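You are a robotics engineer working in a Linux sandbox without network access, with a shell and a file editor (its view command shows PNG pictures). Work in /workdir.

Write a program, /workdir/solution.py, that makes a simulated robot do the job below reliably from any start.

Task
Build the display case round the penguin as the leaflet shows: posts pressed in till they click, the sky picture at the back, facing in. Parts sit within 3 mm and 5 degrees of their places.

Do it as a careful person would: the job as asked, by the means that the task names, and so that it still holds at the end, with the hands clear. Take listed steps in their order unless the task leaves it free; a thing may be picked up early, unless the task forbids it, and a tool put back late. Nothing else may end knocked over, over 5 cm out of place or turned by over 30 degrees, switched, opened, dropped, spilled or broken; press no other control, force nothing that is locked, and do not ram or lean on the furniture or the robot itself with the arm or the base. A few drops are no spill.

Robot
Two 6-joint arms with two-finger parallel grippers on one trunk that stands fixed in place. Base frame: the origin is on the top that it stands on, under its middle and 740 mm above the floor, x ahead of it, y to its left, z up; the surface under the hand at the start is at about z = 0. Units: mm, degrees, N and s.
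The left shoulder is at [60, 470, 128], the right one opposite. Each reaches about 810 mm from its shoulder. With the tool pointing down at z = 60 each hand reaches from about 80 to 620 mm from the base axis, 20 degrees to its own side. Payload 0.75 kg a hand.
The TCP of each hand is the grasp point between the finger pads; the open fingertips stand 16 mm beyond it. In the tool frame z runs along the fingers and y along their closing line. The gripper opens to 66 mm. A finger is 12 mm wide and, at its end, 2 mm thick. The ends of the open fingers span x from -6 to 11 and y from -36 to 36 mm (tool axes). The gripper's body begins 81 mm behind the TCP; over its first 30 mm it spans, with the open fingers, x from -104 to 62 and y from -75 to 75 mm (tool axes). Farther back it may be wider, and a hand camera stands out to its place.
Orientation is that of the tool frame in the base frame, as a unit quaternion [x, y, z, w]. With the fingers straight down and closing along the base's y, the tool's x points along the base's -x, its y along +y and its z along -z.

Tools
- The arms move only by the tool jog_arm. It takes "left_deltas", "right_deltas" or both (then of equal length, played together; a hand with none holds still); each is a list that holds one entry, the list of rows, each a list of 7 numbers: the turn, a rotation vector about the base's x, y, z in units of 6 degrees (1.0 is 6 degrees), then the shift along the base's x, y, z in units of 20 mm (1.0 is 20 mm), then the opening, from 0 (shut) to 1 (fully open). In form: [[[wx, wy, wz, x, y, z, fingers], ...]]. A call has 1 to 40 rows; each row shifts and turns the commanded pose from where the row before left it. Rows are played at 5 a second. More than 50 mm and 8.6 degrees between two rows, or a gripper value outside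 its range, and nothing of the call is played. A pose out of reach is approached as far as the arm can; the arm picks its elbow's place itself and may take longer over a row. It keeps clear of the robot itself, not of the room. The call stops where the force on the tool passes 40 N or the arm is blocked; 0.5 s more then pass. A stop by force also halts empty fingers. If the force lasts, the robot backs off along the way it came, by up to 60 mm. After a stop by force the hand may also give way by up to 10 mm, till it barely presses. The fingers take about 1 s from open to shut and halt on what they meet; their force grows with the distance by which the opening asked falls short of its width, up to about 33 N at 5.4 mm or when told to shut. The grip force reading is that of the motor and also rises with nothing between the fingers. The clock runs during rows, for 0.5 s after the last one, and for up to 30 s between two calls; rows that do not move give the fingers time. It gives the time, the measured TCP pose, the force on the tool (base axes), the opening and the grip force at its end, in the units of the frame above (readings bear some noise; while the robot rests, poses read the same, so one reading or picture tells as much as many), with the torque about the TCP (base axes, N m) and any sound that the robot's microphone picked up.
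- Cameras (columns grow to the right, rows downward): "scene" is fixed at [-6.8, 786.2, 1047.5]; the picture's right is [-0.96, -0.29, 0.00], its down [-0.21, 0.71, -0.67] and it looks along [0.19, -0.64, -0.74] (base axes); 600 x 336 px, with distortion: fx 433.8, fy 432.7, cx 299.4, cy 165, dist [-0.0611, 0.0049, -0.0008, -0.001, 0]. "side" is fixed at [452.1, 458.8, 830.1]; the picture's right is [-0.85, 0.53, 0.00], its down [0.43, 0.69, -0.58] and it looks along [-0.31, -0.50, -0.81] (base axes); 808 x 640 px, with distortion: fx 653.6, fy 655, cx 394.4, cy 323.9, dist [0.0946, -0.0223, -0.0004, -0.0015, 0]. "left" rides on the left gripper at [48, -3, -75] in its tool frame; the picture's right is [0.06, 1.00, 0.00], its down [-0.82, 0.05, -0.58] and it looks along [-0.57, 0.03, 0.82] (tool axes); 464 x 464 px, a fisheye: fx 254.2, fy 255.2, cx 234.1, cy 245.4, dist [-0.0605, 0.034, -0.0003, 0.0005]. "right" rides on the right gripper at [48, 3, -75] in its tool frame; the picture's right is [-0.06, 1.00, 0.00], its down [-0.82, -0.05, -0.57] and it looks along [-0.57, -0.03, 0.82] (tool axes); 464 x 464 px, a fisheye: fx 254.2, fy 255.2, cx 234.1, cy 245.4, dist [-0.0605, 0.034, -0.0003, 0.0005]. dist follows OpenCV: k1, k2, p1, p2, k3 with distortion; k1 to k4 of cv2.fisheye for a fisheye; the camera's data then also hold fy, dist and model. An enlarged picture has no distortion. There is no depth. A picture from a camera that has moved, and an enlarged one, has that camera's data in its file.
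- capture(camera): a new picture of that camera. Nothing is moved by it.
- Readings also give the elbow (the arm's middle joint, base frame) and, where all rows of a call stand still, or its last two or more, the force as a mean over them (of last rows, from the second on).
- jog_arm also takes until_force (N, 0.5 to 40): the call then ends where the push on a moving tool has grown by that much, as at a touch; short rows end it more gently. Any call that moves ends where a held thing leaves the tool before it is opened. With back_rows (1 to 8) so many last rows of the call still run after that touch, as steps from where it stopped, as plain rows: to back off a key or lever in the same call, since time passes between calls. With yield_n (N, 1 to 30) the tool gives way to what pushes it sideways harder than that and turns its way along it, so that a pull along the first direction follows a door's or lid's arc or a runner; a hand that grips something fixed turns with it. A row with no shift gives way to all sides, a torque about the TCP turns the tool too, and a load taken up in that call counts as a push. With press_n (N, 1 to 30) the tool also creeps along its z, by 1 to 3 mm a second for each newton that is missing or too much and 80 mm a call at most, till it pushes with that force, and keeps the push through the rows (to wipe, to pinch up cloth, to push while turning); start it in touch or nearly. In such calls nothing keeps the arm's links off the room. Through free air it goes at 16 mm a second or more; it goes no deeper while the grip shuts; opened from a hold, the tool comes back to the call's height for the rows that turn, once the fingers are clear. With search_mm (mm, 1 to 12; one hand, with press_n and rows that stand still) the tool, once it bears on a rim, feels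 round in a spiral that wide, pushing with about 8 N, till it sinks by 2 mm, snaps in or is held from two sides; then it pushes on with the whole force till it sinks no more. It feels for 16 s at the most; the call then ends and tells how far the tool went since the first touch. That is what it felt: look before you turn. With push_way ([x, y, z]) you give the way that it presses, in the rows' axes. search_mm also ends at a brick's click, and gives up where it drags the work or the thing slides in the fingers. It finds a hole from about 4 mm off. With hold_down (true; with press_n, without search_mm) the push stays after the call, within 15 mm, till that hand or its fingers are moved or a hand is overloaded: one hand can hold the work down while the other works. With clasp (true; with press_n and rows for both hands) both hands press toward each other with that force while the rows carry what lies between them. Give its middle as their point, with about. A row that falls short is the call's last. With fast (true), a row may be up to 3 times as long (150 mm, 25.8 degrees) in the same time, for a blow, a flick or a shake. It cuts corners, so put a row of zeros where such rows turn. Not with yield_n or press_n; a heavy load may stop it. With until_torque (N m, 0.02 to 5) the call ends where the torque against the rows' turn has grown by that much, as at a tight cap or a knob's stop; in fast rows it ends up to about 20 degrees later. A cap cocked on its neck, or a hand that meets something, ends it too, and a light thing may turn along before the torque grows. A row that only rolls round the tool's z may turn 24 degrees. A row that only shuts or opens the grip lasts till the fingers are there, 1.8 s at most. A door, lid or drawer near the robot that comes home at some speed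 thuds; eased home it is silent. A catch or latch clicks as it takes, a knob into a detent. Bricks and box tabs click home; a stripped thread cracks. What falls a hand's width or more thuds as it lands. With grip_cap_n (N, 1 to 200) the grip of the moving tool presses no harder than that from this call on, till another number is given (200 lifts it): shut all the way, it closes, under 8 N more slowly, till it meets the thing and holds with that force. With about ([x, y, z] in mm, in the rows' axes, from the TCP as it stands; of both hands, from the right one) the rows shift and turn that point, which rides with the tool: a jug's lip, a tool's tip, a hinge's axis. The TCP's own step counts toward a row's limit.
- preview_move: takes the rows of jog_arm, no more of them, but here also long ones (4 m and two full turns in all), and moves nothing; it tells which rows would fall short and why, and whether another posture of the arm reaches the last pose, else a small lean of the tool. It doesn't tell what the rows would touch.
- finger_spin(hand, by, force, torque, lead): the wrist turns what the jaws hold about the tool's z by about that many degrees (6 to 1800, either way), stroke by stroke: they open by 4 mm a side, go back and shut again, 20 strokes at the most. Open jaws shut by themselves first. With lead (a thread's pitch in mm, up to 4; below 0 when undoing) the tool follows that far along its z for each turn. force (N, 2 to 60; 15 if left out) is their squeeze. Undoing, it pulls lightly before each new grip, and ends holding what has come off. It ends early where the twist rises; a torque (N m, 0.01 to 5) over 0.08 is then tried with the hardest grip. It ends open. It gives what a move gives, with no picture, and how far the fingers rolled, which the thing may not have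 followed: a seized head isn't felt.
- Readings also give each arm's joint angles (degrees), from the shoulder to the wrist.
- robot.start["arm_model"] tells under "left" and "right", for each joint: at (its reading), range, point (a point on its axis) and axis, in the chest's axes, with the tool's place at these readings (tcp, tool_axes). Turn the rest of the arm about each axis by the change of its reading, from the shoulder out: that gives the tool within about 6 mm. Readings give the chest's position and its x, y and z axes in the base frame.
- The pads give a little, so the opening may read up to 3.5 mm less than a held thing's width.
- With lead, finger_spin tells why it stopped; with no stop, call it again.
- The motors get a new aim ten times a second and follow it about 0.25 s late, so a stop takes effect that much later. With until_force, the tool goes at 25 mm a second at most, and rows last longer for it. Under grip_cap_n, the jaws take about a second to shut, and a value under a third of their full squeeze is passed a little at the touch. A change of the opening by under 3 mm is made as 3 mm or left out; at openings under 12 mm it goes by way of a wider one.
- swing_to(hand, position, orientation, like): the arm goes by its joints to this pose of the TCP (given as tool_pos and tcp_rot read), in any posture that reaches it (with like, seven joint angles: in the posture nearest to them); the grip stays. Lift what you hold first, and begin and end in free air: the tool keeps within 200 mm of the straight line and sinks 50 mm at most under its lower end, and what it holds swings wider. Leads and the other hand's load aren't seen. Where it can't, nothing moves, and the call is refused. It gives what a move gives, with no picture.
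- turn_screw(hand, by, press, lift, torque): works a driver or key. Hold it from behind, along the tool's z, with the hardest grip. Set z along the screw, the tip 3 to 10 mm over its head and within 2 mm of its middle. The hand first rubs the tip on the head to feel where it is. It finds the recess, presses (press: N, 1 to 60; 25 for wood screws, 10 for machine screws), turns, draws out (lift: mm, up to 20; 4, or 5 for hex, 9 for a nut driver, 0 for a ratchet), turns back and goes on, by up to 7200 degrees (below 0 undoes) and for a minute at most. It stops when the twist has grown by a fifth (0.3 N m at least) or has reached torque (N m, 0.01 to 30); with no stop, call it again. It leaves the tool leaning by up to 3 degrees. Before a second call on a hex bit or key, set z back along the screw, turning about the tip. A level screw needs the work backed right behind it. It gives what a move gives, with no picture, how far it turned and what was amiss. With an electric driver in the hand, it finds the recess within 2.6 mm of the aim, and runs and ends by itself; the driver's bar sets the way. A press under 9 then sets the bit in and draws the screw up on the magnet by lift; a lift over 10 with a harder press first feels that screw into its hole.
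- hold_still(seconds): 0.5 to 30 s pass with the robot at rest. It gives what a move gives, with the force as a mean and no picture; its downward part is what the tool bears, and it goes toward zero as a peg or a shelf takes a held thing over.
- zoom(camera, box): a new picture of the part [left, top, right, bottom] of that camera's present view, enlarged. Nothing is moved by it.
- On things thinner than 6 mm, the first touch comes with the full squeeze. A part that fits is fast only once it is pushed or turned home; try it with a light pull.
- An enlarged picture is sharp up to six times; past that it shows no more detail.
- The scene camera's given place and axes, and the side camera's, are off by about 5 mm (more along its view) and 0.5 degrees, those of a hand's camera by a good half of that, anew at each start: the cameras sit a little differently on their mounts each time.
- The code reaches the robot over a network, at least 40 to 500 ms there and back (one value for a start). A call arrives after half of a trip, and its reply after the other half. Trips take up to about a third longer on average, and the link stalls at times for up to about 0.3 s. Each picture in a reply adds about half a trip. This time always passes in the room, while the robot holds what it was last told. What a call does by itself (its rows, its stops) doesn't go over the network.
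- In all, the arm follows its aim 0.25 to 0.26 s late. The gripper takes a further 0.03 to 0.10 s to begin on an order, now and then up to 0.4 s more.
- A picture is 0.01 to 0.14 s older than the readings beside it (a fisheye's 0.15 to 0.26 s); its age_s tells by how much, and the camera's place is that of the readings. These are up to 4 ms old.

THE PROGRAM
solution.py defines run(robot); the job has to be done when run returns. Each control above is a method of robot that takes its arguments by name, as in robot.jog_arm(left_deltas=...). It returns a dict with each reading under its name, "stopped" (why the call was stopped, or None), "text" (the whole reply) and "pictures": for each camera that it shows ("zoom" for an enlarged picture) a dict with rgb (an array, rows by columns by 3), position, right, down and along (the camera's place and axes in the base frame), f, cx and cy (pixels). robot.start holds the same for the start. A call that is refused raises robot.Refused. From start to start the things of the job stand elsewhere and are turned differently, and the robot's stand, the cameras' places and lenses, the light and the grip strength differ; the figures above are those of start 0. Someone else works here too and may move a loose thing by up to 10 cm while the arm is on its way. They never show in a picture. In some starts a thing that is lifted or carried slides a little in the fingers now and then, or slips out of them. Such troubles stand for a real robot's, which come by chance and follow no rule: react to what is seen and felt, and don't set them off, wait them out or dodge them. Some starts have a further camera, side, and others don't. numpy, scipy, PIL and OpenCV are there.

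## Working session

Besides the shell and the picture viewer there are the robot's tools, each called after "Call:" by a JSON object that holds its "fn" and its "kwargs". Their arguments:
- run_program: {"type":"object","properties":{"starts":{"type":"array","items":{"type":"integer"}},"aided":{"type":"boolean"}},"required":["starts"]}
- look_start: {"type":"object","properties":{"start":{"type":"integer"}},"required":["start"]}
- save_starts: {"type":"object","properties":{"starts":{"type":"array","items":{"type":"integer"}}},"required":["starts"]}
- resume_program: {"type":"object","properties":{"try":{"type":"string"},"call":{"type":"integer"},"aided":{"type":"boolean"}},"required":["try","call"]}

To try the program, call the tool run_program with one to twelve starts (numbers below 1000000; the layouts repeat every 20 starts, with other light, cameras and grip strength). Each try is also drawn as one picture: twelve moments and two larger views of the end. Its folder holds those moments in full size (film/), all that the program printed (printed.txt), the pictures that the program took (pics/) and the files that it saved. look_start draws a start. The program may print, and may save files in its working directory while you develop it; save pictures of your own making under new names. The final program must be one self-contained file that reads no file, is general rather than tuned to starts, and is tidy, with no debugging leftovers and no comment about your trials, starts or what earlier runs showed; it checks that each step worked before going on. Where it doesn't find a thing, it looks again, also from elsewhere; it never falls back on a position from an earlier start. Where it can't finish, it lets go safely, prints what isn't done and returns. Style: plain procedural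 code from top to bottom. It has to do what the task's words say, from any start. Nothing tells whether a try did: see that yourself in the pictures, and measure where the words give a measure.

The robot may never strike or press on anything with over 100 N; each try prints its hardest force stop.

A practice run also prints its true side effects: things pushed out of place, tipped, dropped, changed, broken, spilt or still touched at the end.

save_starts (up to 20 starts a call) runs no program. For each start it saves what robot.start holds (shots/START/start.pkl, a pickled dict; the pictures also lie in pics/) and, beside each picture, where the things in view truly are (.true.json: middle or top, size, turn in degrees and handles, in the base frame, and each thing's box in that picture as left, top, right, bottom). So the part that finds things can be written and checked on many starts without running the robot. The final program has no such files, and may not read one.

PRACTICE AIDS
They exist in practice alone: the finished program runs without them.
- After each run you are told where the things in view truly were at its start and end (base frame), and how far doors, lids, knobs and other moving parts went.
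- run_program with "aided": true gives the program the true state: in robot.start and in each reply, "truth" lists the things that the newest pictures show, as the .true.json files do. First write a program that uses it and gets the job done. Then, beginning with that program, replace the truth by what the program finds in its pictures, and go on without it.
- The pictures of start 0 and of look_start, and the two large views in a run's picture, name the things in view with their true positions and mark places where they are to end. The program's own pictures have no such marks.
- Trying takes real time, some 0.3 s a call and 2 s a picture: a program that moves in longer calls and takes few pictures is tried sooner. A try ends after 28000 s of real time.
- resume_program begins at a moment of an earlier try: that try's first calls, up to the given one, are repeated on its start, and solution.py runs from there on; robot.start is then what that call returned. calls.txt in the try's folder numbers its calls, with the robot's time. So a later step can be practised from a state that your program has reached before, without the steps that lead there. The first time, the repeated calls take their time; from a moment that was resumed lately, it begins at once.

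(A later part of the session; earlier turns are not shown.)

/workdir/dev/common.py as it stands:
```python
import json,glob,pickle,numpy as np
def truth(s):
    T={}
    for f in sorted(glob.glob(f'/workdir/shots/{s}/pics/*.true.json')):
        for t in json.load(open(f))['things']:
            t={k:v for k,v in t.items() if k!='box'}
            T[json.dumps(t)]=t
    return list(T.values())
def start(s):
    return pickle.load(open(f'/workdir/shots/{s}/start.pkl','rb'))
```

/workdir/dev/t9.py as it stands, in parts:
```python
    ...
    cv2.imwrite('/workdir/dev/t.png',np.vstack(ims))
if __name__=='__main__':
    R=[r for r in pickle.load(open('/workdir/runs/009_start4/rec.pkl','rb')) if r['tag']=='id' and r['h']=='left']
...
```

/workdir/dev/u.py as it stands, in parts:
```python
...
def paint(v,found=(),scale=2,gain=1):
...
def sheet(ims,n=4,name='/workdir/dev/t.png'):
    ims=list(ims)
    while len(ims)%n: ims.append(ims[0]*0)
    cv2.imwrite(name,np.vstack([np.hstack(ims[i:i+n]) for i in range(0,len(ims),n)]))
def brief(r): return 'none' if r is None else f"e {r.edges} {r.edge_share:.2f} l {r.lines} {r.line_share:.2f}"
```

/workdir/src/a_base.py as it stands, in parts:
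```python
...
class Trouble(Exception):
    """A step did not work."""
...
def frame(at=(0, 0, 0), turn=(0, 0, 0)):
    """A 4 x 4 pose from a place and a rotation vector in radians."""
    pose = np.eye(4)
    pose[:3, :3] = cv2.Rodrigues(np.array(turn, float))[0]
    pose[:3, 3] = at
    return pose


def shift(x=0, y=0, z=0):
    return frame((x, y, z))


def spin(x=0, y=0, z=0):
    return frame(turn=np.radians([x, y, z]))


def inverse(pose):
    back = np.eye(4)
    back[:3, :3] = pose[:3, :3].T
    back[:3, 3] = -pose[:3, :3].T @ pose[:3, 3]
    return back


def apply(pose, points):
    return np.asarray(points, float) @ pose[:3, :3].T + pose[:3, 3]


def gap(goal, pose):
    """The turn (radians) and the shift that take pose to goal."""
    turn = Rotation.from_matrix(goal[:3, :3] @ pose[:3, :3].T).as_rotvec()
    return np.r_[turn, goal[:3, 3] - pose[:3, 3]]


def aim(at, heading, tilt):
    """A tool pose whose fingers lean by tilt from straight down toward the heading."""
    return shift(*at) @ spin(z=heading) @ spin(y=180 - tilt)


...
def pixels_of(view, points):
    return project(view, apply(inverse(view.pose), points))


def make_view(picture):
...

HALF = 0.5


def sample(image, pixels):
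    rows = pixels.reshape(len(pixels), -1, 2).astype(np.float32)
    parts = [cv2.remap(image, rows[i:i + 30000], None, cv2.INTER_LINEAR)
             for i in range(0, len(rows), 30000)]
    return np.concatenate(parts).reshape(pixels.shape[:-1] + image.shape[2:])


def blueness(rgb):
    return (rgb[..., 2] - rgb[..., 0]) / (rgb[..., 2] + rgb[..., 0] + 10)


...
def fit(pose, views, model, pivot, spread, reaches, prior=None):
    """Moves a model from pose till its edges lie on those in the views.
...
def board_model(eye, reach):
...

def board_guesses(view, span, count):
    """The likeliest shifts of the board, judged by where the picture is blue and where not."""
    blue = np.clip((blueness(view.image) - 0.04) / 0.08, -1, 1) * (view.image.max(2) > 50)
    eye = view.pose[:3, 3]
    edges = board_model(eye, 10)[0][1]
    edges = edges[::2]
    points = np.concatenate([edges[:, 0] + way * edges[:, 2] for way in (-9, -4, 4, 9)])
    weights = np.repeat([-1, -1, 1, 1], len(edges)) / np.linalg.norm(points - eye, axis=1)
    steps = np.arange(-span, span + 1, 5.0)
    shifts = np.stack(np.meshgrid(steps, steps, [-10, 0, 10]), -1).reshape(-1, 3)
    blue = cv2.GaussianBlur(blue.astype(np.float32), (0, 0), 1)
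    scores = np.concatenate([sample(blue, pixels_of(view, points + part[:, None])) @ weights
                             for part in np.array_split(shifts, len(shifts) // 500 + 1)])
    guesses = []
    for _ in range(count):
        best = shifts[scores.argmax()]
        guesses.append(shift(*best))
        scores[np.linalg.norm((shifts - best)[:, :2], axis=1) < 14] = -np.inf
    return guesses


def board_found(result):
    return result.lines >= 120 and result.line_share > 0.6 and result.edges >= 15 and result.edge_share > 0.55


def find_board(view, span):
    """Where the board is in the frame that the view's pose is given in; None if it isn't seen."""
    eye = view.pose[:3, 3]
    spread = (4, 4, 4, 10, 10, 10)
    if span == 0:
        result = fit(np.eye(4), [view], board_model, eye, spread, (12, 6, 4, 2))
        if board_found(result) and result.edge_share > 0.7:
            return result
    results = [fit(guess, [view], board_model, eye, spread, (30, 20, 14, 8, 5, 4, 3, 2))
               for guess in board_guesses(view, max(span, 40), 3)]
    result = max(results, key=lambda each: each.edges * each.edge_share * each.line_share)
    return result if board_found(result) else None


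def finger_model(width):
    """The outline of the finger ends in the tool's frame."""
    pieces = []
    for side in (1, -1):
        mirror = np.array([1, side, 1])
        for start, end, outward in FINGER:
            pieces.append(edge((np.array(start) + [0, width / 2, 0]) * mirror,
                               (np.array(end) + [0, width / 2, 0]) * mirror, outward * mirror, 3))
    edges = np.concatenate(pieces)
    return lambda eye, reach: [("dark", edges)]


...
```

```bash
cd /workdir/src; python3 - <<'E'
s=open('a_base.py').read()
s=s.replace(" - HALF,"," - 0.5,").replace("HALF = 0.5\n\n\n","")
a=s.index('def board_guesses'); b=s.index('def finger_model')
s=s[:a]+'''def board_guesses(view, span, count):
    """The likeliest poses of the board, judged by where the picture is blue and where not."""
    blue = np.clip((blueness(view.image) - 0.04) / 0.08, -1, 1) * (view.image.max(2) > 50)
    blue = cv2.GaussianBlur(blue.astype(np.float32), (0, 0), 1)
    eye = view.pose[:3, 3]
    edges = board_model(eye, 10)[0][1][::2]
    points = np.concatenate([edges[:, 0] + way * edges[:, 2] for way in (-9, -4, 4, 9)])
    weights = np.repeat([-1, -1, 1, 1], len(edges)) / np.linalg.norm(points - eye, axis=1)
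    steps = np.linspace(-span, span, 2 * round(span / 6) + 1)
    shifts = np.stack(np.meshgrid(steps, steps, [-10, 0, 10]), -1).reshape(-1, 3)
    guesses = []
    for yaw in (-8, -4, 0, 4, 8):
        turned = shift(*eye) @ spin(z=yaw) @ shift(*-eye)
        scores = np.concatenate([sample(blue, pixels_of(view, apply(turned, points) + part[:, None])) @ weights
                                 for part in np.array_split(shifts, len(shifts) // 500 + 1)])
        for _ in range(2):
            best = shifts[scores.argmax()]
            guesses.append((scores.max(), shift(*best) @ turned))
            scores[np.linalg.norm((shifts - best)[:, :2], axis=1) < 14] = -np.inf
    return [pose for _, pose in sorted(guesses, key=lambda guess: -guess[0])[:count]]


def board_found(result, share):
    return result.lines >= 100 and result.line_share > 0.45 and result.edges >= 30 and result.edge_share > share


def find_board(view, span):
    """Where the board is in the frame that the view's pose is given in; None if it isn't seen."""
    eye = view.pose[:3, 3]
    spread = (4, 4, 4, 10, 10, 10)
    results = []
    if span == 0:
        for reaches in ((7, 5, 4, 2), (20, 14, 8, 5, 4, 3, 2)):
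            results.append(fit(np.eye(4), [view], board_model, eye, spread, reaches))
            if board_found(results[-1], 0.7):
                return results[-1]
    for guess in board_guesses(view, max(span, 42), 4):
        results.append(fit(guess, [view], board_model, eye, spread, (20, 14, 8, 5, 4, 3, 2)))
    result = max(results, key=lambda each: each.edges * each.edge_share * each.line_share)
    return result if board_found(result, 0.55) else None


'''+s[b:]
open('a_base.py','w').write(s)
E
cat > b_arm.py <<'E'


# ---------------------------------------------------------------- the arms
# A hand's true pose in the board's frame is its joint readings, corrected by what its camera
# last saw, run through the arm's model.

JOINTS = [0, 1, 3, 4, 5, 6]
FRICTION = np.radians([0.17, 0.75, 0.4, 0.2, 0.25, 0.18])


def forward(hand, angles):
    """The tool's pose at these joint angles, and how it moves with each of them."""
    chain, axes, points = np.eye(4), [], []
    for axis, point, turn in zip(hand.axes, hand.points, angles - hand.zero):
        axes.append(chain[:3, :3] @ axis)
        points.append(apply(chain, point))
        chain = chain @ frame(point, axis * turn) @ shift(*-point)
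    tool = chain @ hand.tool
    return tool, np.c_[axes, np.cross(axes, tool[:3, 3] - points)].T


def backward(hand, pose):
    """The joint angles, near the present ones, that put the tool at this pose."""
    angles = hand.angles.copy()
    for _ in range(40):
        tool, jacobian = forward(hand, angles)
        step = np.linalg.solve(jacobian, gap(pose, tool))
        angles += step * min(1, 0.3 / (np.abs(step).max() + 1e-12))
        if np.abs(step).max() < 1e-6:
            return angles
    raise Trouble(f"a place is out of the {hand.name} hand's reach")


def read_pose(reply, name):
    pose = shift(*reply[name + "_tool_pos"])
    pose[:3, :3] = Rotation.from_quat(reply[name + "_tcp_rot"]).as_matrix()
    return pose


def take_readings(hand, reply):
    hand.angles = np.radians(reply[hand.name + "_joint angles"])[JOINTS]
    hand.angles = backward(hand, read_pose(reply, hand.name))
    hand.width = reply[hand.name + "_gripper_width"]
    hand.force = np.array(reply[hand.name + "_wrist_force"])
    hand.clock = reply["clock"]


def make_hand(robot, name):
    start = robot.start
    model, chest = start["arm_model"][name], np.array(start["chest position"])
    tool = shift(*(model["tcp"] + chest))
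    tool[:3, :3] = Rotation.from_matrix(np.transpose(model["tool_axes"])).as_matrix()
    axes = np.array(model["axis"])[JOINTS]
    hand = SimpleNamespace(
        robot=robot, name=name, tool=tool, zero=np.radians(model["at"])[JOINTS],
        axes=axes / np.linalg.norm(axes, axis=1)[:, None], points=np.array(model["point"])[JOINTS] + chest,
        mount=inverse(read_pose(start, name)) @ make_view(start["pictures"][name]).given,
        board=shift(300), error=np.zeros(6), sag=np.zeros(6), opening=1.0)
    take_readings(hand, start)
    hand.command = hand.angles.copy()
    return hand


def pose_of(hand):
    return inverse(hand.board) @ forward(hand, hand.angles + hand.error)[0]


def angles_for(hand, pose):
    return backward(hand, hand.board @ pose) - hand.error


def play(hand, rows, **options):
    """Plays rows of (turn in radians, shift in mm) and keeps track of the motors' aim."""
    rows = [[*map(float, np.degrees(row[:3]) / 6), *map(float, row[3:] / 20), hand.opening] for row in rows]
    reply = hand.robot.jog_arm(**{hand.name + "_deltas": [rows]}, **options)
    take_readings(hand, reply)
    if reply["stopped"] or "press_n" in options:
        hand.command = hand.angles + hand.sag
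    return reply


def drive(hand, command, speed=150, least=1, rest=0, **options):
    """Takes the motors' aim to these joint angles along a straight line."""
    way = gap(forward(hand, command)[0], forward(hand, hand.command)[0])
    span = max(np.linalg.norm(way[3:]), 250 * np.linalg.norm(way[:3]))
    count = max(least, int(np.ceil(5 * span / speed)))
    shares = np.ones(count) if count < 5 else np.r_[0.4, 0.8, np.ones(count - 3), 0.7, 0.4, 0.2]
    rows = [way * share / shares.sum() for share in shares] + [np.zeros(6)] * rest
    hand.command = command
    for first in range(0, len(rows), 40):
        reply = play(hand, rows[first:first + 40], **options)
        if reply["stopped"]:
            return reply["stopped"]
    lag = hand.command - hand.angles
    hand.sag = np.clip(hand.sag, lag - FRICTION, lag + FRICTION)
    return None


def move(hand, goal, speed=150, **options):
    """Goes to a pose in one stroke, allowing for the joints' sag and friction."""
    angles = angles_for(hand, goal)
    push = np.clip(2 * (angles - hand.angles), -FRICTION, FRICTION)
    return drive(hand, angles + hand.sag + push, speed, least=2, rest=1, **options)


def settle(hand, goal, within, tries, point=(0, 0, 0), turn=0.4):
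    """Works a point of the tool to its place at the goal pose; tells whether it got there.

    within holds the misses allowed across and along the vertical, in mm, and turn that in degrees.
    """
    for attempt in range(tries + 1):
        pose = pose_of(hand)
        miss = gap(goal @ shift(*point), pose @ shift(*point))
        twist = np.degrees(np.linalg.norm(miss[:3]))
        TRACE.append(("settle", hand.clock, miss * [57.3, 57.3, 57.3, 1, 1, 1], np.degrees(hand.command - hand.angles), np.degrees(hand.sag)))
        if np.linalg.norm(miss[3:5]) <= within[0] and abs(miss[5]) <= within[1] and twist <= turn:
            return True
        if attempt == tries:
            return False
        miss[:3] *= max(0, 1 - 0.4 * turn / (twist + 1e-9))
        miss[5] -= np.clip(miss[5], -0.4 * within[1], 0.4 * within[1])
        place = apply(pose, point)
        error = angles_for(hand, frame(place + miss[3:], miss[:3]) @ shift(*-place) @ pose) - hand.angles
        push = np.clip(4 * error, -FRICTION, FRICTION)
        if drive(hand, hand.angles + error + hand.sag + push, 60, least=2):
            raise Trouble(f"the {hand.name} hand met something")
        hand.sag += 0.25 * np.clip(error, -FRICTION / 4, FRICTION / 4)


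def grip(hand, width, rows=4):
    hand.opening = width / 66
    play(hand, [np.zeros(6)] * rows)


def snapshot(hand):
    view = make_view(hand.robot.capture(camera=hand.name)["pictures"][hand.name])
    view.pose = pose_of(hand) @ hand.mount
    return view


def look(hand):
    """Takes a picture and learns from the board in it where the hand truly is."""
    view = snapshot(hand)
    board = find_board(view, 0)
    note("look", hand, view, board)
    if board is None:
        return None
    view.pose = inverse(board.pose) @ view.pose
    hand.error = backward(hand, hand.board @ view.pose @ inverse(hand.mount)) - hand.angles
    return view


def close_up(hand, view, points, margin=8):
    """An enlarged picture of these points, taken from where view was."""
    pixels = pixels_of(view, points)
    size = np.array(view.image.shape[1::-1])
    half = min(max(np.ptp(pixels, axis=0).max() / 2 + margin, size.min() / 12), size.min() / 2 - 1)
    middle = np.clip((pixels.min(0) + pixels.max(0)) / 2, half, size - half)
    box = [int(round(side)) for side in (*(middle - half), *(middle + half))]
    enlarged = make_view(hand.robot.zoom(camera=hand.name, box=box)["pictures"]["zoom"])
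    enlarged.pose = view.pose @ inverse(view.given) @ enlarged.given
    note("zoom", hand, enlarged)
    return enlarged


def calibrate(hand):
    """Finds how the camera sits beside the fingers and where the board lies."""
    view = snapshot(hand)
    view.pose, view.black = hand.mount, -1
    fingers = fit(np.eye(4), [view], finger_model(hand.width), np.zeros(3), (0.3, 0.3, 0.3, 4, 4, 4),
                  (8, 8, 6, 4, 3, 2, 1.5))
    hand.mount = inverse(fingers.pose) @ hand.mount
    view.pose, view.black = pose_of(hand) @ hand.mount, 40
    board = find_board(view, 108)
    note("calibrate", hand, view, board)
    if board is None or fingers.edge_share < 0.75:
        return False
    camera = inverse(board.pose) @ view.pose
    x, y, _ = (hand.board @ view.pose)[:3, 3] - camera[:3, 3]
    hand.board = shift(x, y)
    hand.error = backward(hand, hand.board @ camera @ inverse(hand.mount)) - hand.angles
    return True
E
cat > z_debug.py <<'E'


import pickle
np.set_printoptions(precision=2, suppress=True, linewidth=170)
TRACE = []
NOTES = []
HANDS = {}


def note(tag, hand, view=None, result=None, **more):
    entry = dict(tag=tag, hand=hand.name, clock=hand.clock, pose=pose_of(hand), mount=hand.mount, width=hand.width, **more)
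    if view is not None:
        entry["view"] = {**vars(view), "image": view.image.astype(np.uint8)}
    if result is not None:
        entry["result"] = {k: v for k, v in vars(result).items() if k != "found"}
    NOTES.append(entry)


def say(*words):
    with open("say.txt", "a") as f:
        print(*words, file=f)


def dump():
    pickle.dump(dict(notes=NOTES, trace=TRACE), open("notes.pkl", "wb"))
E
cat > x1.py <<'E'


def show(tag, hand, goal):
    say(tag, hand.clock, gap(goal, pose_of(hand)) * [57.3, 57.3, 57.3, 1, 1, 1], 'F', hand.force, 'w', hand.width)


def run(robot):
    try:
        job(robot)
    finally:
        dump()


def job(robot):
    left, right = make_hand(robot, "left"), make_hand(robot, "right")
    say(calibrate(left), calibrate(right), left.board[:3, 3], right.board[:3, 3])
    move(right, aim((-90, -230, 250), 30, 10))
    move(right, aim((-70, -200, 200), 55, 30))
    hold = aim((0, 0, 95), -90, 40) @ shift(z=-10)
    post = shift(80, 290, 9)
    move(left, aim((40, 250, 250), -45, 20))
    move(left, shift(0, 30, 70) @ post @ hold)
    for tag, off in (("far", (0, 30, 70)), ("near", (0, 25, 25)), ("at", (0, 0, 0))):
        goal = shift(*off) @ post @ hold
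        if tag == "at":
            grip(left, 40)
        if tag != "far":
            move(left, goal, 60)
        show(tag, left, goal)
        view = look(left)
        show(tag, left, goal)
        settle(left, goal, (0.6, 1.5) if tag == "at" else (2, 3), 12)
        show(tag, left, goal)
    view = look(left)
    close_up(left, view, [(80, 290, 25), (80, 290, 100)])
    show('before', left, goal)
    grip(left, 14, 5)
    grip(left, 0, 4)
    show('after', left, goal)
    view = look(left)
    show('after', left, goal)
    close_up(left, view, [(80, 290, 25), (80, 290, 100)])
    held = inverse(pose_of(left)) @ post
    move(left, shift(z=40) @ goal, 40)
    show('lift', left, shift(z=40) @ goal)
    view = look(left)
    close_up(left, view, apply(pose_of(left) @ held, [(0, 0, 0), (0, 0, 90)]))
    move(left, shift(z=150) @ goal)
    socket = shift(52, -52, 31)
    move(left, shift(z=128) @ socket @ inverse(held))
    for z in (40, 12, 3):
        goal = shift(z=z) @ socket @ inverse(held)
        move(left, goal, 60)
        show(z, left, goal)
        view = look(left)
        show(z, left, goal)
        settle(left, goal, (0.25, 0.7) if z == 3 else (1, 2), 25, held[:3, 3])
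        show(z, left, goal)
    view = look(left)
    show(z, left, goal)
    close_up(left, view, [(40, -52, 31), (64, -52, 31)])
    close_up(left, view, [(52, -52, 31), (52, -52, 120)])
    view = look(right)
    close_up(right, view, [(40, -52, 31), (64, -52, 31)])
    close_up(right, view, [(52, -52, 100), (52, -52, 170)])
    pickle.dump((held, [{k: v for k, v in vars(h).items() if k != 'robot'} for h in (left, right)]), open('state.pkl', 'wb'))
    reply = play(left, [np.zeros(6)] * 3, press_n=25, search_mm=3, push_way=[0, 0, -1])
    say(reply['text'])
    view = look(left)
    show('in', left, socket @ inverse(held))
    close_up(left, view, [(52, -52, 31), (52, -52, 120)])
    view = look(right)
    close_up(right, view, [(40, -52, 31), (64, -52, 31)])
    close_up(right, view, [(52, -52, 100), (52, -52, 170)])
E
cat > ../dev/nm.py <<'E'
"""montage of notes: run [filter] [first] [last]"""
from u import *
def load(run):
    D=pickle.load(open(f'/workdir/runs/{run}/notes.pkl','rb'))
    for n in D['notes']:
        if 'view' in n: n['v']=SimpleNamespace(**{**n['view'],'image':n['view']['image'].astype(np.float32)})
    return D
if __name__=='__main__':
    N=load(sys.argv[1])['notes']; I=eval(sys.argv[2]) if len(sys.argv)>2 else range(len(N)); ims=[]
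    for i in I:
        n=N[i]
        if 'v' not in n: continue
        im=paint(n['v'],scale=1); cv2.putText(im,f"{i%len(N)} {n['tag']} {n['hand'][0]} {n['clock']:.0f}",(5,20),0,.6,(0,0,255),2); ims.append(im)
    sheet(ims)
E
cat a_base.py b_arm.py z_debug.py x1.py > ../solution.py
```

```text
(no output)
```

Call:
{"fn": "run_program", "kwargs": {"starts": [4,15], "aided": true}}

```text
start 4: the program crashed; ended at 32 s after 18 calls; force stops 0; side effects: none; picture: runs/011_start4/film.png
truly, at the start (base frame, mm): sky pane middle [370.0, -215.0, 68.0], turned -90.0 degrees; clear pane middle [310.0, -215.0, 68.0], turned -90.0 degrees; clear pane middle [250.0, -215.0, 68.0], turned -90.0 degrees; clear pane middle [190.0, -215.0, 68.0], turned -90.0 degrees; case lid middle [247.0, 302.0, 22.0], turned 169.0 degrees; grooved corner post middle [355.0, 290.0, 75.0], turned -90.0 degrees; grooved corner post middle [355.0, 235.0, 75.0], turned -90.0 degrees; grooved corner post middle [355.0, 180.0, 75.0], turned -90.0 degrees; grooved corner post middle [355.0, 125.0, 75.0], turned -90.0 degrees; penguin plinth middle [275.0, 0.0, 54.0], turned -90.0 degrees; blue work board middle [295.0, 0.0, 16.0], turned -90.0 degrees; display case leaflet middle [582.0, 33.0, 133.0], turned -90.0 degrees; clay doughnut middle [240.0, 580.0, 9.0], turned 90.0 degrees
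truly, at the end (base frame, mm): sky pane middle [370.0, -215.0, 68.0], turned -90.0 degrees; clear pane middle [310.0, -215.0, 68.0], turned -90.0 degrees; clear pane middle [250.0, -215.0, 68.0], turned -90.0 degrees; clear pane middle [190.0, -215.0, 68.0], turned -90.0 degrees; case lid middle [247.0, 302.0, 22.0], turned 169.0 degrees; grooved corner post middle [355.0, 290.0, 75.0], turned -90.0 degrees; grooved corner post middle [355.0, 235.0, 75.0], turned -90.0 degrees; grooved corner post middle [355.0, 180.0, 75.0], turned -90.0 degrees; grooved corner post middle [355.0, 125.0, 75.0], turned -90.0 degrees; penguin plinth middle [275.0, 0.0, 54.0], turned -90.0 degrees; blue work board middle [295.0, 0.0, 16.0], turned -90.0 degrees; clay doughnut middle [240.0, 580.0, 9.0], turned 90.0 degrees; display case leaflet middle [582.0, 33.0, 133.0], turned -90.0 degrees; charm tin middle [250.0, 670.0, 10.0], turned -100.0 degrees
Traceback (most recent call last):
  File "solution.py", line 538, in run
    job(robot)
    ~~~^^^^^^^
  File "solution.py", line 564, in job
    close_up(left, view, [(80, 290, 25), (80, 290, 100)])
    ~~~~~~~~^^^^^^^^^^^^^^^^^^^^^^^^^^^^^^^^^^^^^^^^^^^^^
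  File "solution.py", line 477, in close_up
    pixels = pixels_of(view, points)
  File "solution.py", line 87, in pixels_of
    return project(view, apply(inverse(view.pose), points))
                                       ^^^^^^^^^
AttributeError: 'NoneType' object has no attribute 'pose'

start 15: the program ran to its end; ended at 106 s after 78 calls; force stops 0; side effects: case post is still touched; picture: runs/011_start15/film.png
truly, at the start (base frame, mm): sky pane middle [370.0, -215.0, 68.0], turned -90.0 degrees; clear pane middle [310.0, -215.0, 68.0], turned -90.0 degrees; clear pane middle [250.0, -215.0, 68.0], turned -90.0 degrees; clear pane middle [190.0, -215.0, 68.0], turned -90.0 degrees; case lid middle [247.0, 255.0, 22.0], turned -10.0 degrees; grooved corner post middle [355.0, 290.0, 75.0], turned -90.0 degrees; grooved corner post middle [355.0, 235.0, 75.0], turned -90.0 degrees; grooved corner post middle [355.0, 180.0, 75.0], turned -90.0 degrees; grooved corner post middle [355.0, 125.0, 75.0], turned -90.0 degrees; penguin plinth middle [275.0, 0.0, 54.0], turned -90.0 degrees; blue work board middle [295.0, 0.0, 16.0], turned -90.0 degrees; display case leaflet middle [590.0, 2.0, 133.0], turned -89.0 degrees; clay doughnut middle [240.0, 580.0, 9.0], turned 90.0 degrees
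truly, at the end (base frame, mm): sky pane middle [370.0, -215.0, 68.0], turned -90.0 degrees; clear pane middle [310.0, -215.0, 68.0], turned -90.0 degrees; clear pane middle [250.0, -215.0, 68.0], turned -90.0 degrees; clear pane middle [190.0, -215.0, 68.0], turned -90.0 degrees; case lid middle [247.0, 255.0, 22.0], turned -10.0 degrees; grooved corner post middle [327.0, -51.0, 96.0], turned -90.0 degrees; grooved corner post middle [355.0, 235.0, 75.0], turned -90.0 degrees; grooved corner post middle [355.0, 180.0, 75.0], turned -90.0 degrees; grooved corner post middle [355.0, 125.0, 75.0], turned -90.0 degrees; penguin plinth middle [275.0, 0.0, 54.0], turned -90.0 degrees; blue work board middle [295.0, 0.0, 16.0], turned -90.0 degrees; display case leaflet middle [590.0, 2.0, 133.0], turned -89.0 degrees
```

```bash
cd /workdir/dev; cat ../runs/011_start4/say.txt; grep -v -E '^(right|chest)' ../runs/011_start15/say.txt; python3 nm.py 011_start15 '[4,5,6,7,8,9,10,13,14,15,16,18,19,21,23,24]'; python3 - <<'E'
from nm import *
for run in ('011_start4','011_start15'):
  D=load(run)
  print([(i,n['tag'],brief(SimpleNamespace(**n['result'])) if 'result' in n else None) for i,n in enumerate(D['notes']) if n['tag']!='zoom'])
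for t in D['trace'][-28:]: print(t[1],t[2],t[3]-t[4])
E
```

```text
True True [276.23   1.76   0.  ] [278.71  -5.16   0.  ]
far 16.7 [-0.07 -2.6   0.7   5.33 -0.15  5.76] F [-2.9 -0.8 -0.5] w 66.0
far 16.7 [-0.16 -2.89  0.4   5.17 -2.58  8.79] F [-2.9 -0.8 -0.5] w 66.0
far 19.3 [ 0.02  0.28  0.03 -1.    0.8  -0.34] F [ 2.8 -0.3  0. ] w 66.0
near 21.6 [-0.22 -0.32  0.49 -0.08  0.08  1.59] F [ 0.2 -0.2  1.8] w 66.0
near 21.6 [-0.14 -0.26  0.47 -0.06  0.18  1.54] F [ 0.2 -0.2  1.8] w 66.0
near 24.3 [-0.06  0.02  0.03  0.73  0.3   0.74] F [ 4.5 -1.  -0.5] w 66.0
at 27.8 [-0.06 -0.27 -0.21  1.56 -0.17  2.77] F [0.6 0.7 2.5] w 40.0
at 27.8 [-0.06 -0.27 -0.21  1.56 -0.17  2.77] F [0.6 0.7 2.5] w 40.0
at 31.6 [-0.07 -0.06 -0.13 -0.18  0.31  0.29] F [-2.9 -0.1 -1.8] w 40.0
True True [277.47   0.05   0.  ] [278.17   2.35   0.  ]
far 16.1 [-0.24 -2.75  0.19  4.92 -1.26  6.47] F [-3.   0.5  0.9] w 66.1
far 16.1 [ 0.15 -2.67  0.09  4.14 -3.36  7.42] F [-3.   0.5  0.9] w 66.1
far 18.3 [-0.02  0.07  0.3  -0.51  0.88  0.88] F [ 1.9  0.8 -0.9] w 66.1
near 20.5 [0.   0.01 0.36 0.48 0.55 0.88] F [0.8 1.  1. ] w 66.1
near 20.5 [-0.08 -0.02  0.33  0.35  0.66  0.77] F [0.8 1.  1. ] w 66.1
near 20.5 [-0.08 -0.02  0.33  0.35  0.66  0.77] F [0.8 1.  1. ] w 66.1
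at 25.2 [-0.29 -0.22  0.29  1.35 -0.76  0.01] F [ 1.4 -0.5  1.5] w 40.0
at 25.2 [-0.21 -0.23  0.39  1.66 -0.6   0.14] F [ 1.4 -0.5  1.5] w 40.0
at 30.6 [ 0.11  0.3  -0.07 -0.35  0.36 -0.46] F [ 3.6 -0.9 -1.2] w 40.0
before 30.6 [ 0.1   0.21 -0.08 -0.54  0.38 -0.55] F [ 3.6 -0.9 -1.2] w 40.0
after 35.9 [ 0.04 -0.22 -0.09  0.96 -0.1  -0.65] F [ 3.  -0.2  0. ] w 15.1
after 35.9 [-0.04 -0.17 -0.04  0.86 -0.08 -0.54] F [ 3.  -0.2  0. ] w 15.1
lift 39.9 [ 0.21 -0.18 -0.1  -0.15 -0.28 -1.65] F [-0.3 -0.1 -3.1] w 15.1
40 49.3 [ 0.07 -0.12  0.31  0.89  1.03  1.37] F [ 2.6 -4.6  0.7] w 15.1
40 49.3 [0.32 0.04 0.32 3.94 1.95 0.87] F [ 2.6 -4.6  0.7] w 15.1
40 53.4 [ 0.22 -0.12  0.12 -0.05  0.59 -1.34] F [ 1.5 -2.  -0.5] w 15.1
12 55.0 [-0.35 -0.34  0.33  1.82 -1.21  3.64] F [0.2 1.  1.1] w 15.1
12 55.0 [-0.25 -0.37  0.31  1.45 -1.14  3.79] F [0.2 1.  1.1] w 15.1
12 57.1 [-0.18 -0.2   0.08 -0.44 -0.21  1.27] F [-2.2  1.9 -0.9] w 15.1
3 58.3 [ 0.33  0.16  0.01 -0.02  0.44 -1.11] F [ 0.7 -0.7  2.2] w 15.1
3 58.3 [ 0.28  0.11  0.02 -0.15  0.35 -0.99] F [ 0.7 -0.7  2.2] w 15.1
3 83.1 [-0.07 -0.11 -0.07  0.27  0.37  0.71] F [-1.2  1.7 -2.6] w 15.1
3 83.1 [-0.11 -0.09 -0.04  0.18  0.48  0.88] F [-1.2  1.7 -2.6] w 15.1
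clock: 103.4
left_tool_pos: [326.5, -43.0, 131.3]
left_tcp_rot: [0.656, 0.666, -0.252, 0.25]
left_wrist_force: [-1.9, 1.9, 7.2]
left_mean force: [0.47, -0.16, 8.48]
left_moment: [-0.32, -0.2, 0.05]
left_gripper_width: 15.1
left_grasp_force: 29.9
left_joint angles: [55.0, 24.7, 0.0, 83.7, 35.2, 41.1, -54.9]
left_elbow: [163.0, 323.2, 375.9]
left joints allow a turn about the tool's z of: [120.0, -230.0]
the left tool went since the first touch: [-1.5, 5.3, -2.7]
in 103.4 [ 2.26  1.16  0.11  0.1  -2.77  3.14] F [-1.9  1.9  7.2] w 15.1
[(0, 'calibrate', 'e 162 0.90 l 668 0.75'), (1, 'calibrate', 'e 305 0.88 l 1224 0.73'), (2, 'look', 'e 335 0.79 l 338 0.55'), (3, 'look', 'e 260 0.65 l 346 0.58'), (4, 'look', None), (5, 'look', None)]
[(0, 'calibrate', 'e 179 0.88 l 796 0.80'), (1, 'calibrate', 'e 261 0.82 l 1159 0.70'), (2, 'look', 'e 323 0.77 l 413 0.75'), (3, 'look', 'e 264 0.66 l 411 0.78'), (4, 'look', 'e 165 0.58 l 381 0.82'), (5, 'look', 'e 169 0.62 l 379 0.80'), (7, 'look', 'e 136 0.59 l 374 0.83'), (9, 'look', 'e 160 0.57 l 431 0.83'), (11, 'look', 'e 204 0.82 l 579 0.83'), (12, 'look', 'e 182 0.79 l 464 0.83'), (13, 'look', 'e 179 0.80 l 449 0.84'), (14, 'look', 'e 166 0.79 l 454 0.85'), (17, 'look', 'e 220 0.58 l 521 0.59'), (20, 'look', 'e 159 0.74 l 382 0.83'), (22, 'look', 'e 222 0.59 l 534 0.61')]
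56.1 [-0.4  -0.64  0.07  2.02 -1.93  3.04] [ 0.09  0.13 -0.38 -0.19 -0.07  0.08]
57.1 [-0.18 -0.2   0.08 -0.07 -0.53  1.3 ] [ 0.16 -0.18 -0.35 -0.19 -0.23  0.16]
58.3 [ 0.28  0.11  0.02 -0.34  0.86 -1.03] [ 0.16  0.65  0.26 -0.08  0.06  0.13]
59.4 [ 0.03  0.21  0.07 -0.8  -0.49  0.1 ] [ 0.01 -0.16  0.38  0.01  0.05  0.17]
60.4 [-0.07  0.25 -0.02  0.03 -0.47  0.01] [ 0.1   0.17 -0.22  0.09  0.05 -0.06]
61.4 [0.11 0.13 0.1  0.84 0.74 0.19] [-0.15  0.43 -0.38 -0.1   0.23  0.18]
62.4 [-0.07  0.    0.24  0.69  0.05  0.42] [-0.16 -0.15  0.24  0.19 -0.07 -0.17]
63.4 [ 0.19  0.05  0.13 -0.72  0.82 -2.12] [-0.1   0.18  0.01 -0.08 -0.1   0.11]
64.3 [ 0.19  0.06  0.13 -0.43  1.31 -1.12] [ 0.1  -0.46  0.38  0.19 -0.23 -0.17]
65.3 [ 0.35  0.1   0.18 -0.33  0.03  2.38] [-0.01 -0.71 -0.16 -0.21  0.27  0.19]
66.3 [-0.15 -0.09 -0.25  0.49 -1.04  3.23] [ 0.07 -0.24 -0.38  0.08  0.23 -0.19]
67.3 [-0.4  -0.14 -0.14  0.92 -2.17  3.26] [-0.03  0.13 -0.37 -0.14  0.23  0.17]
68.2 [ 0.02 -0.34  0.02  0.7   0.75 -3.2 ] [ 0.07  0.48  0.11 -0.19 -0.27  0.  ]
69.2 [ 0.26 -0.04 -0.35 -1.1   1.65 -3.24] [-0.16  0.19  0.38  0.19 -0.14 -0.17]
70.2 [ 0.18 -0.36 -0.07  1.18  0.48  0.7 ] [ 0.06 -0.43  0.35 -0.21 -0.23  0.08]
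71.2 [ 0.18 -0.36 -0.07  1.18  0.48  0.7 ] [-0.14 -0.   -0.38 -0.19  0.23  0.17]
72.2 [ 0.11 -0.28 -0.1   0.25 -0.45  0.31] [-0.04  0.07 -0.37 -0.19  0.23  0.17]
73.2 [-0.07  0.25 -0.02 -1.47 -0.25 -0.9 ] [ 0.12  0.33 -0.17  0.21 -0.05 -0.08]
74.2 [-0.07  0.25 -0.02 -0.06  0.86 -1.2 ] [ 0.05 -0.26  0.38  0.19 -0.23 -0.18]
75.2 [ 0.1   0.34  0.2  -0.73  0.54  0.29] [-0.11 -0.3   0.31 -0.07 -0.05  0.19]
76.2 [-0.15  0.02  0.06  0.83 -1.12  1.93] [-0.05 -0.2  -0.03  0.06  0.23  0.14]
77.2 [-0.42 -0.    0.25  0.43 -1.16  1.55] [-0.01  0.6  -0.38 -0.06  0.02  0.17]
78.2 [-0.14 -0.13  0.12  0.13  0.35 -0.48] [-0.01 -0.26  0.12  0.17 -0.23 -0.02]
79.2 [ 0.09 -0.05  0.09 -1.03  1.34 -1.21] [-0.04 -0.45  0.38  0.08 -0.23 -0.1 ]
80.1 [-0.07  0.    0.24 -0.61  0.26  0.71] [ 0.04 -0.7   0.38  0.19 -0.23 -0.14]
81.1 [-0.22 -0.2   0.13  0.34 -1.46  3.95] [ 0.16 -0.71 -0.04 -0.19 -0.04  0.17]
82.1 [-0.22 -0.26 -0.02  0.42 -1.46  3.75] [ 0.16 -0.32 -0.38 -0.19  0.23  0.17]
83.1 [-0.07 -0.11 -0.07  0.46  0.24  0.71] [ 0.09 -0.16 -0.38 -0.19  0.23  0.14]
```

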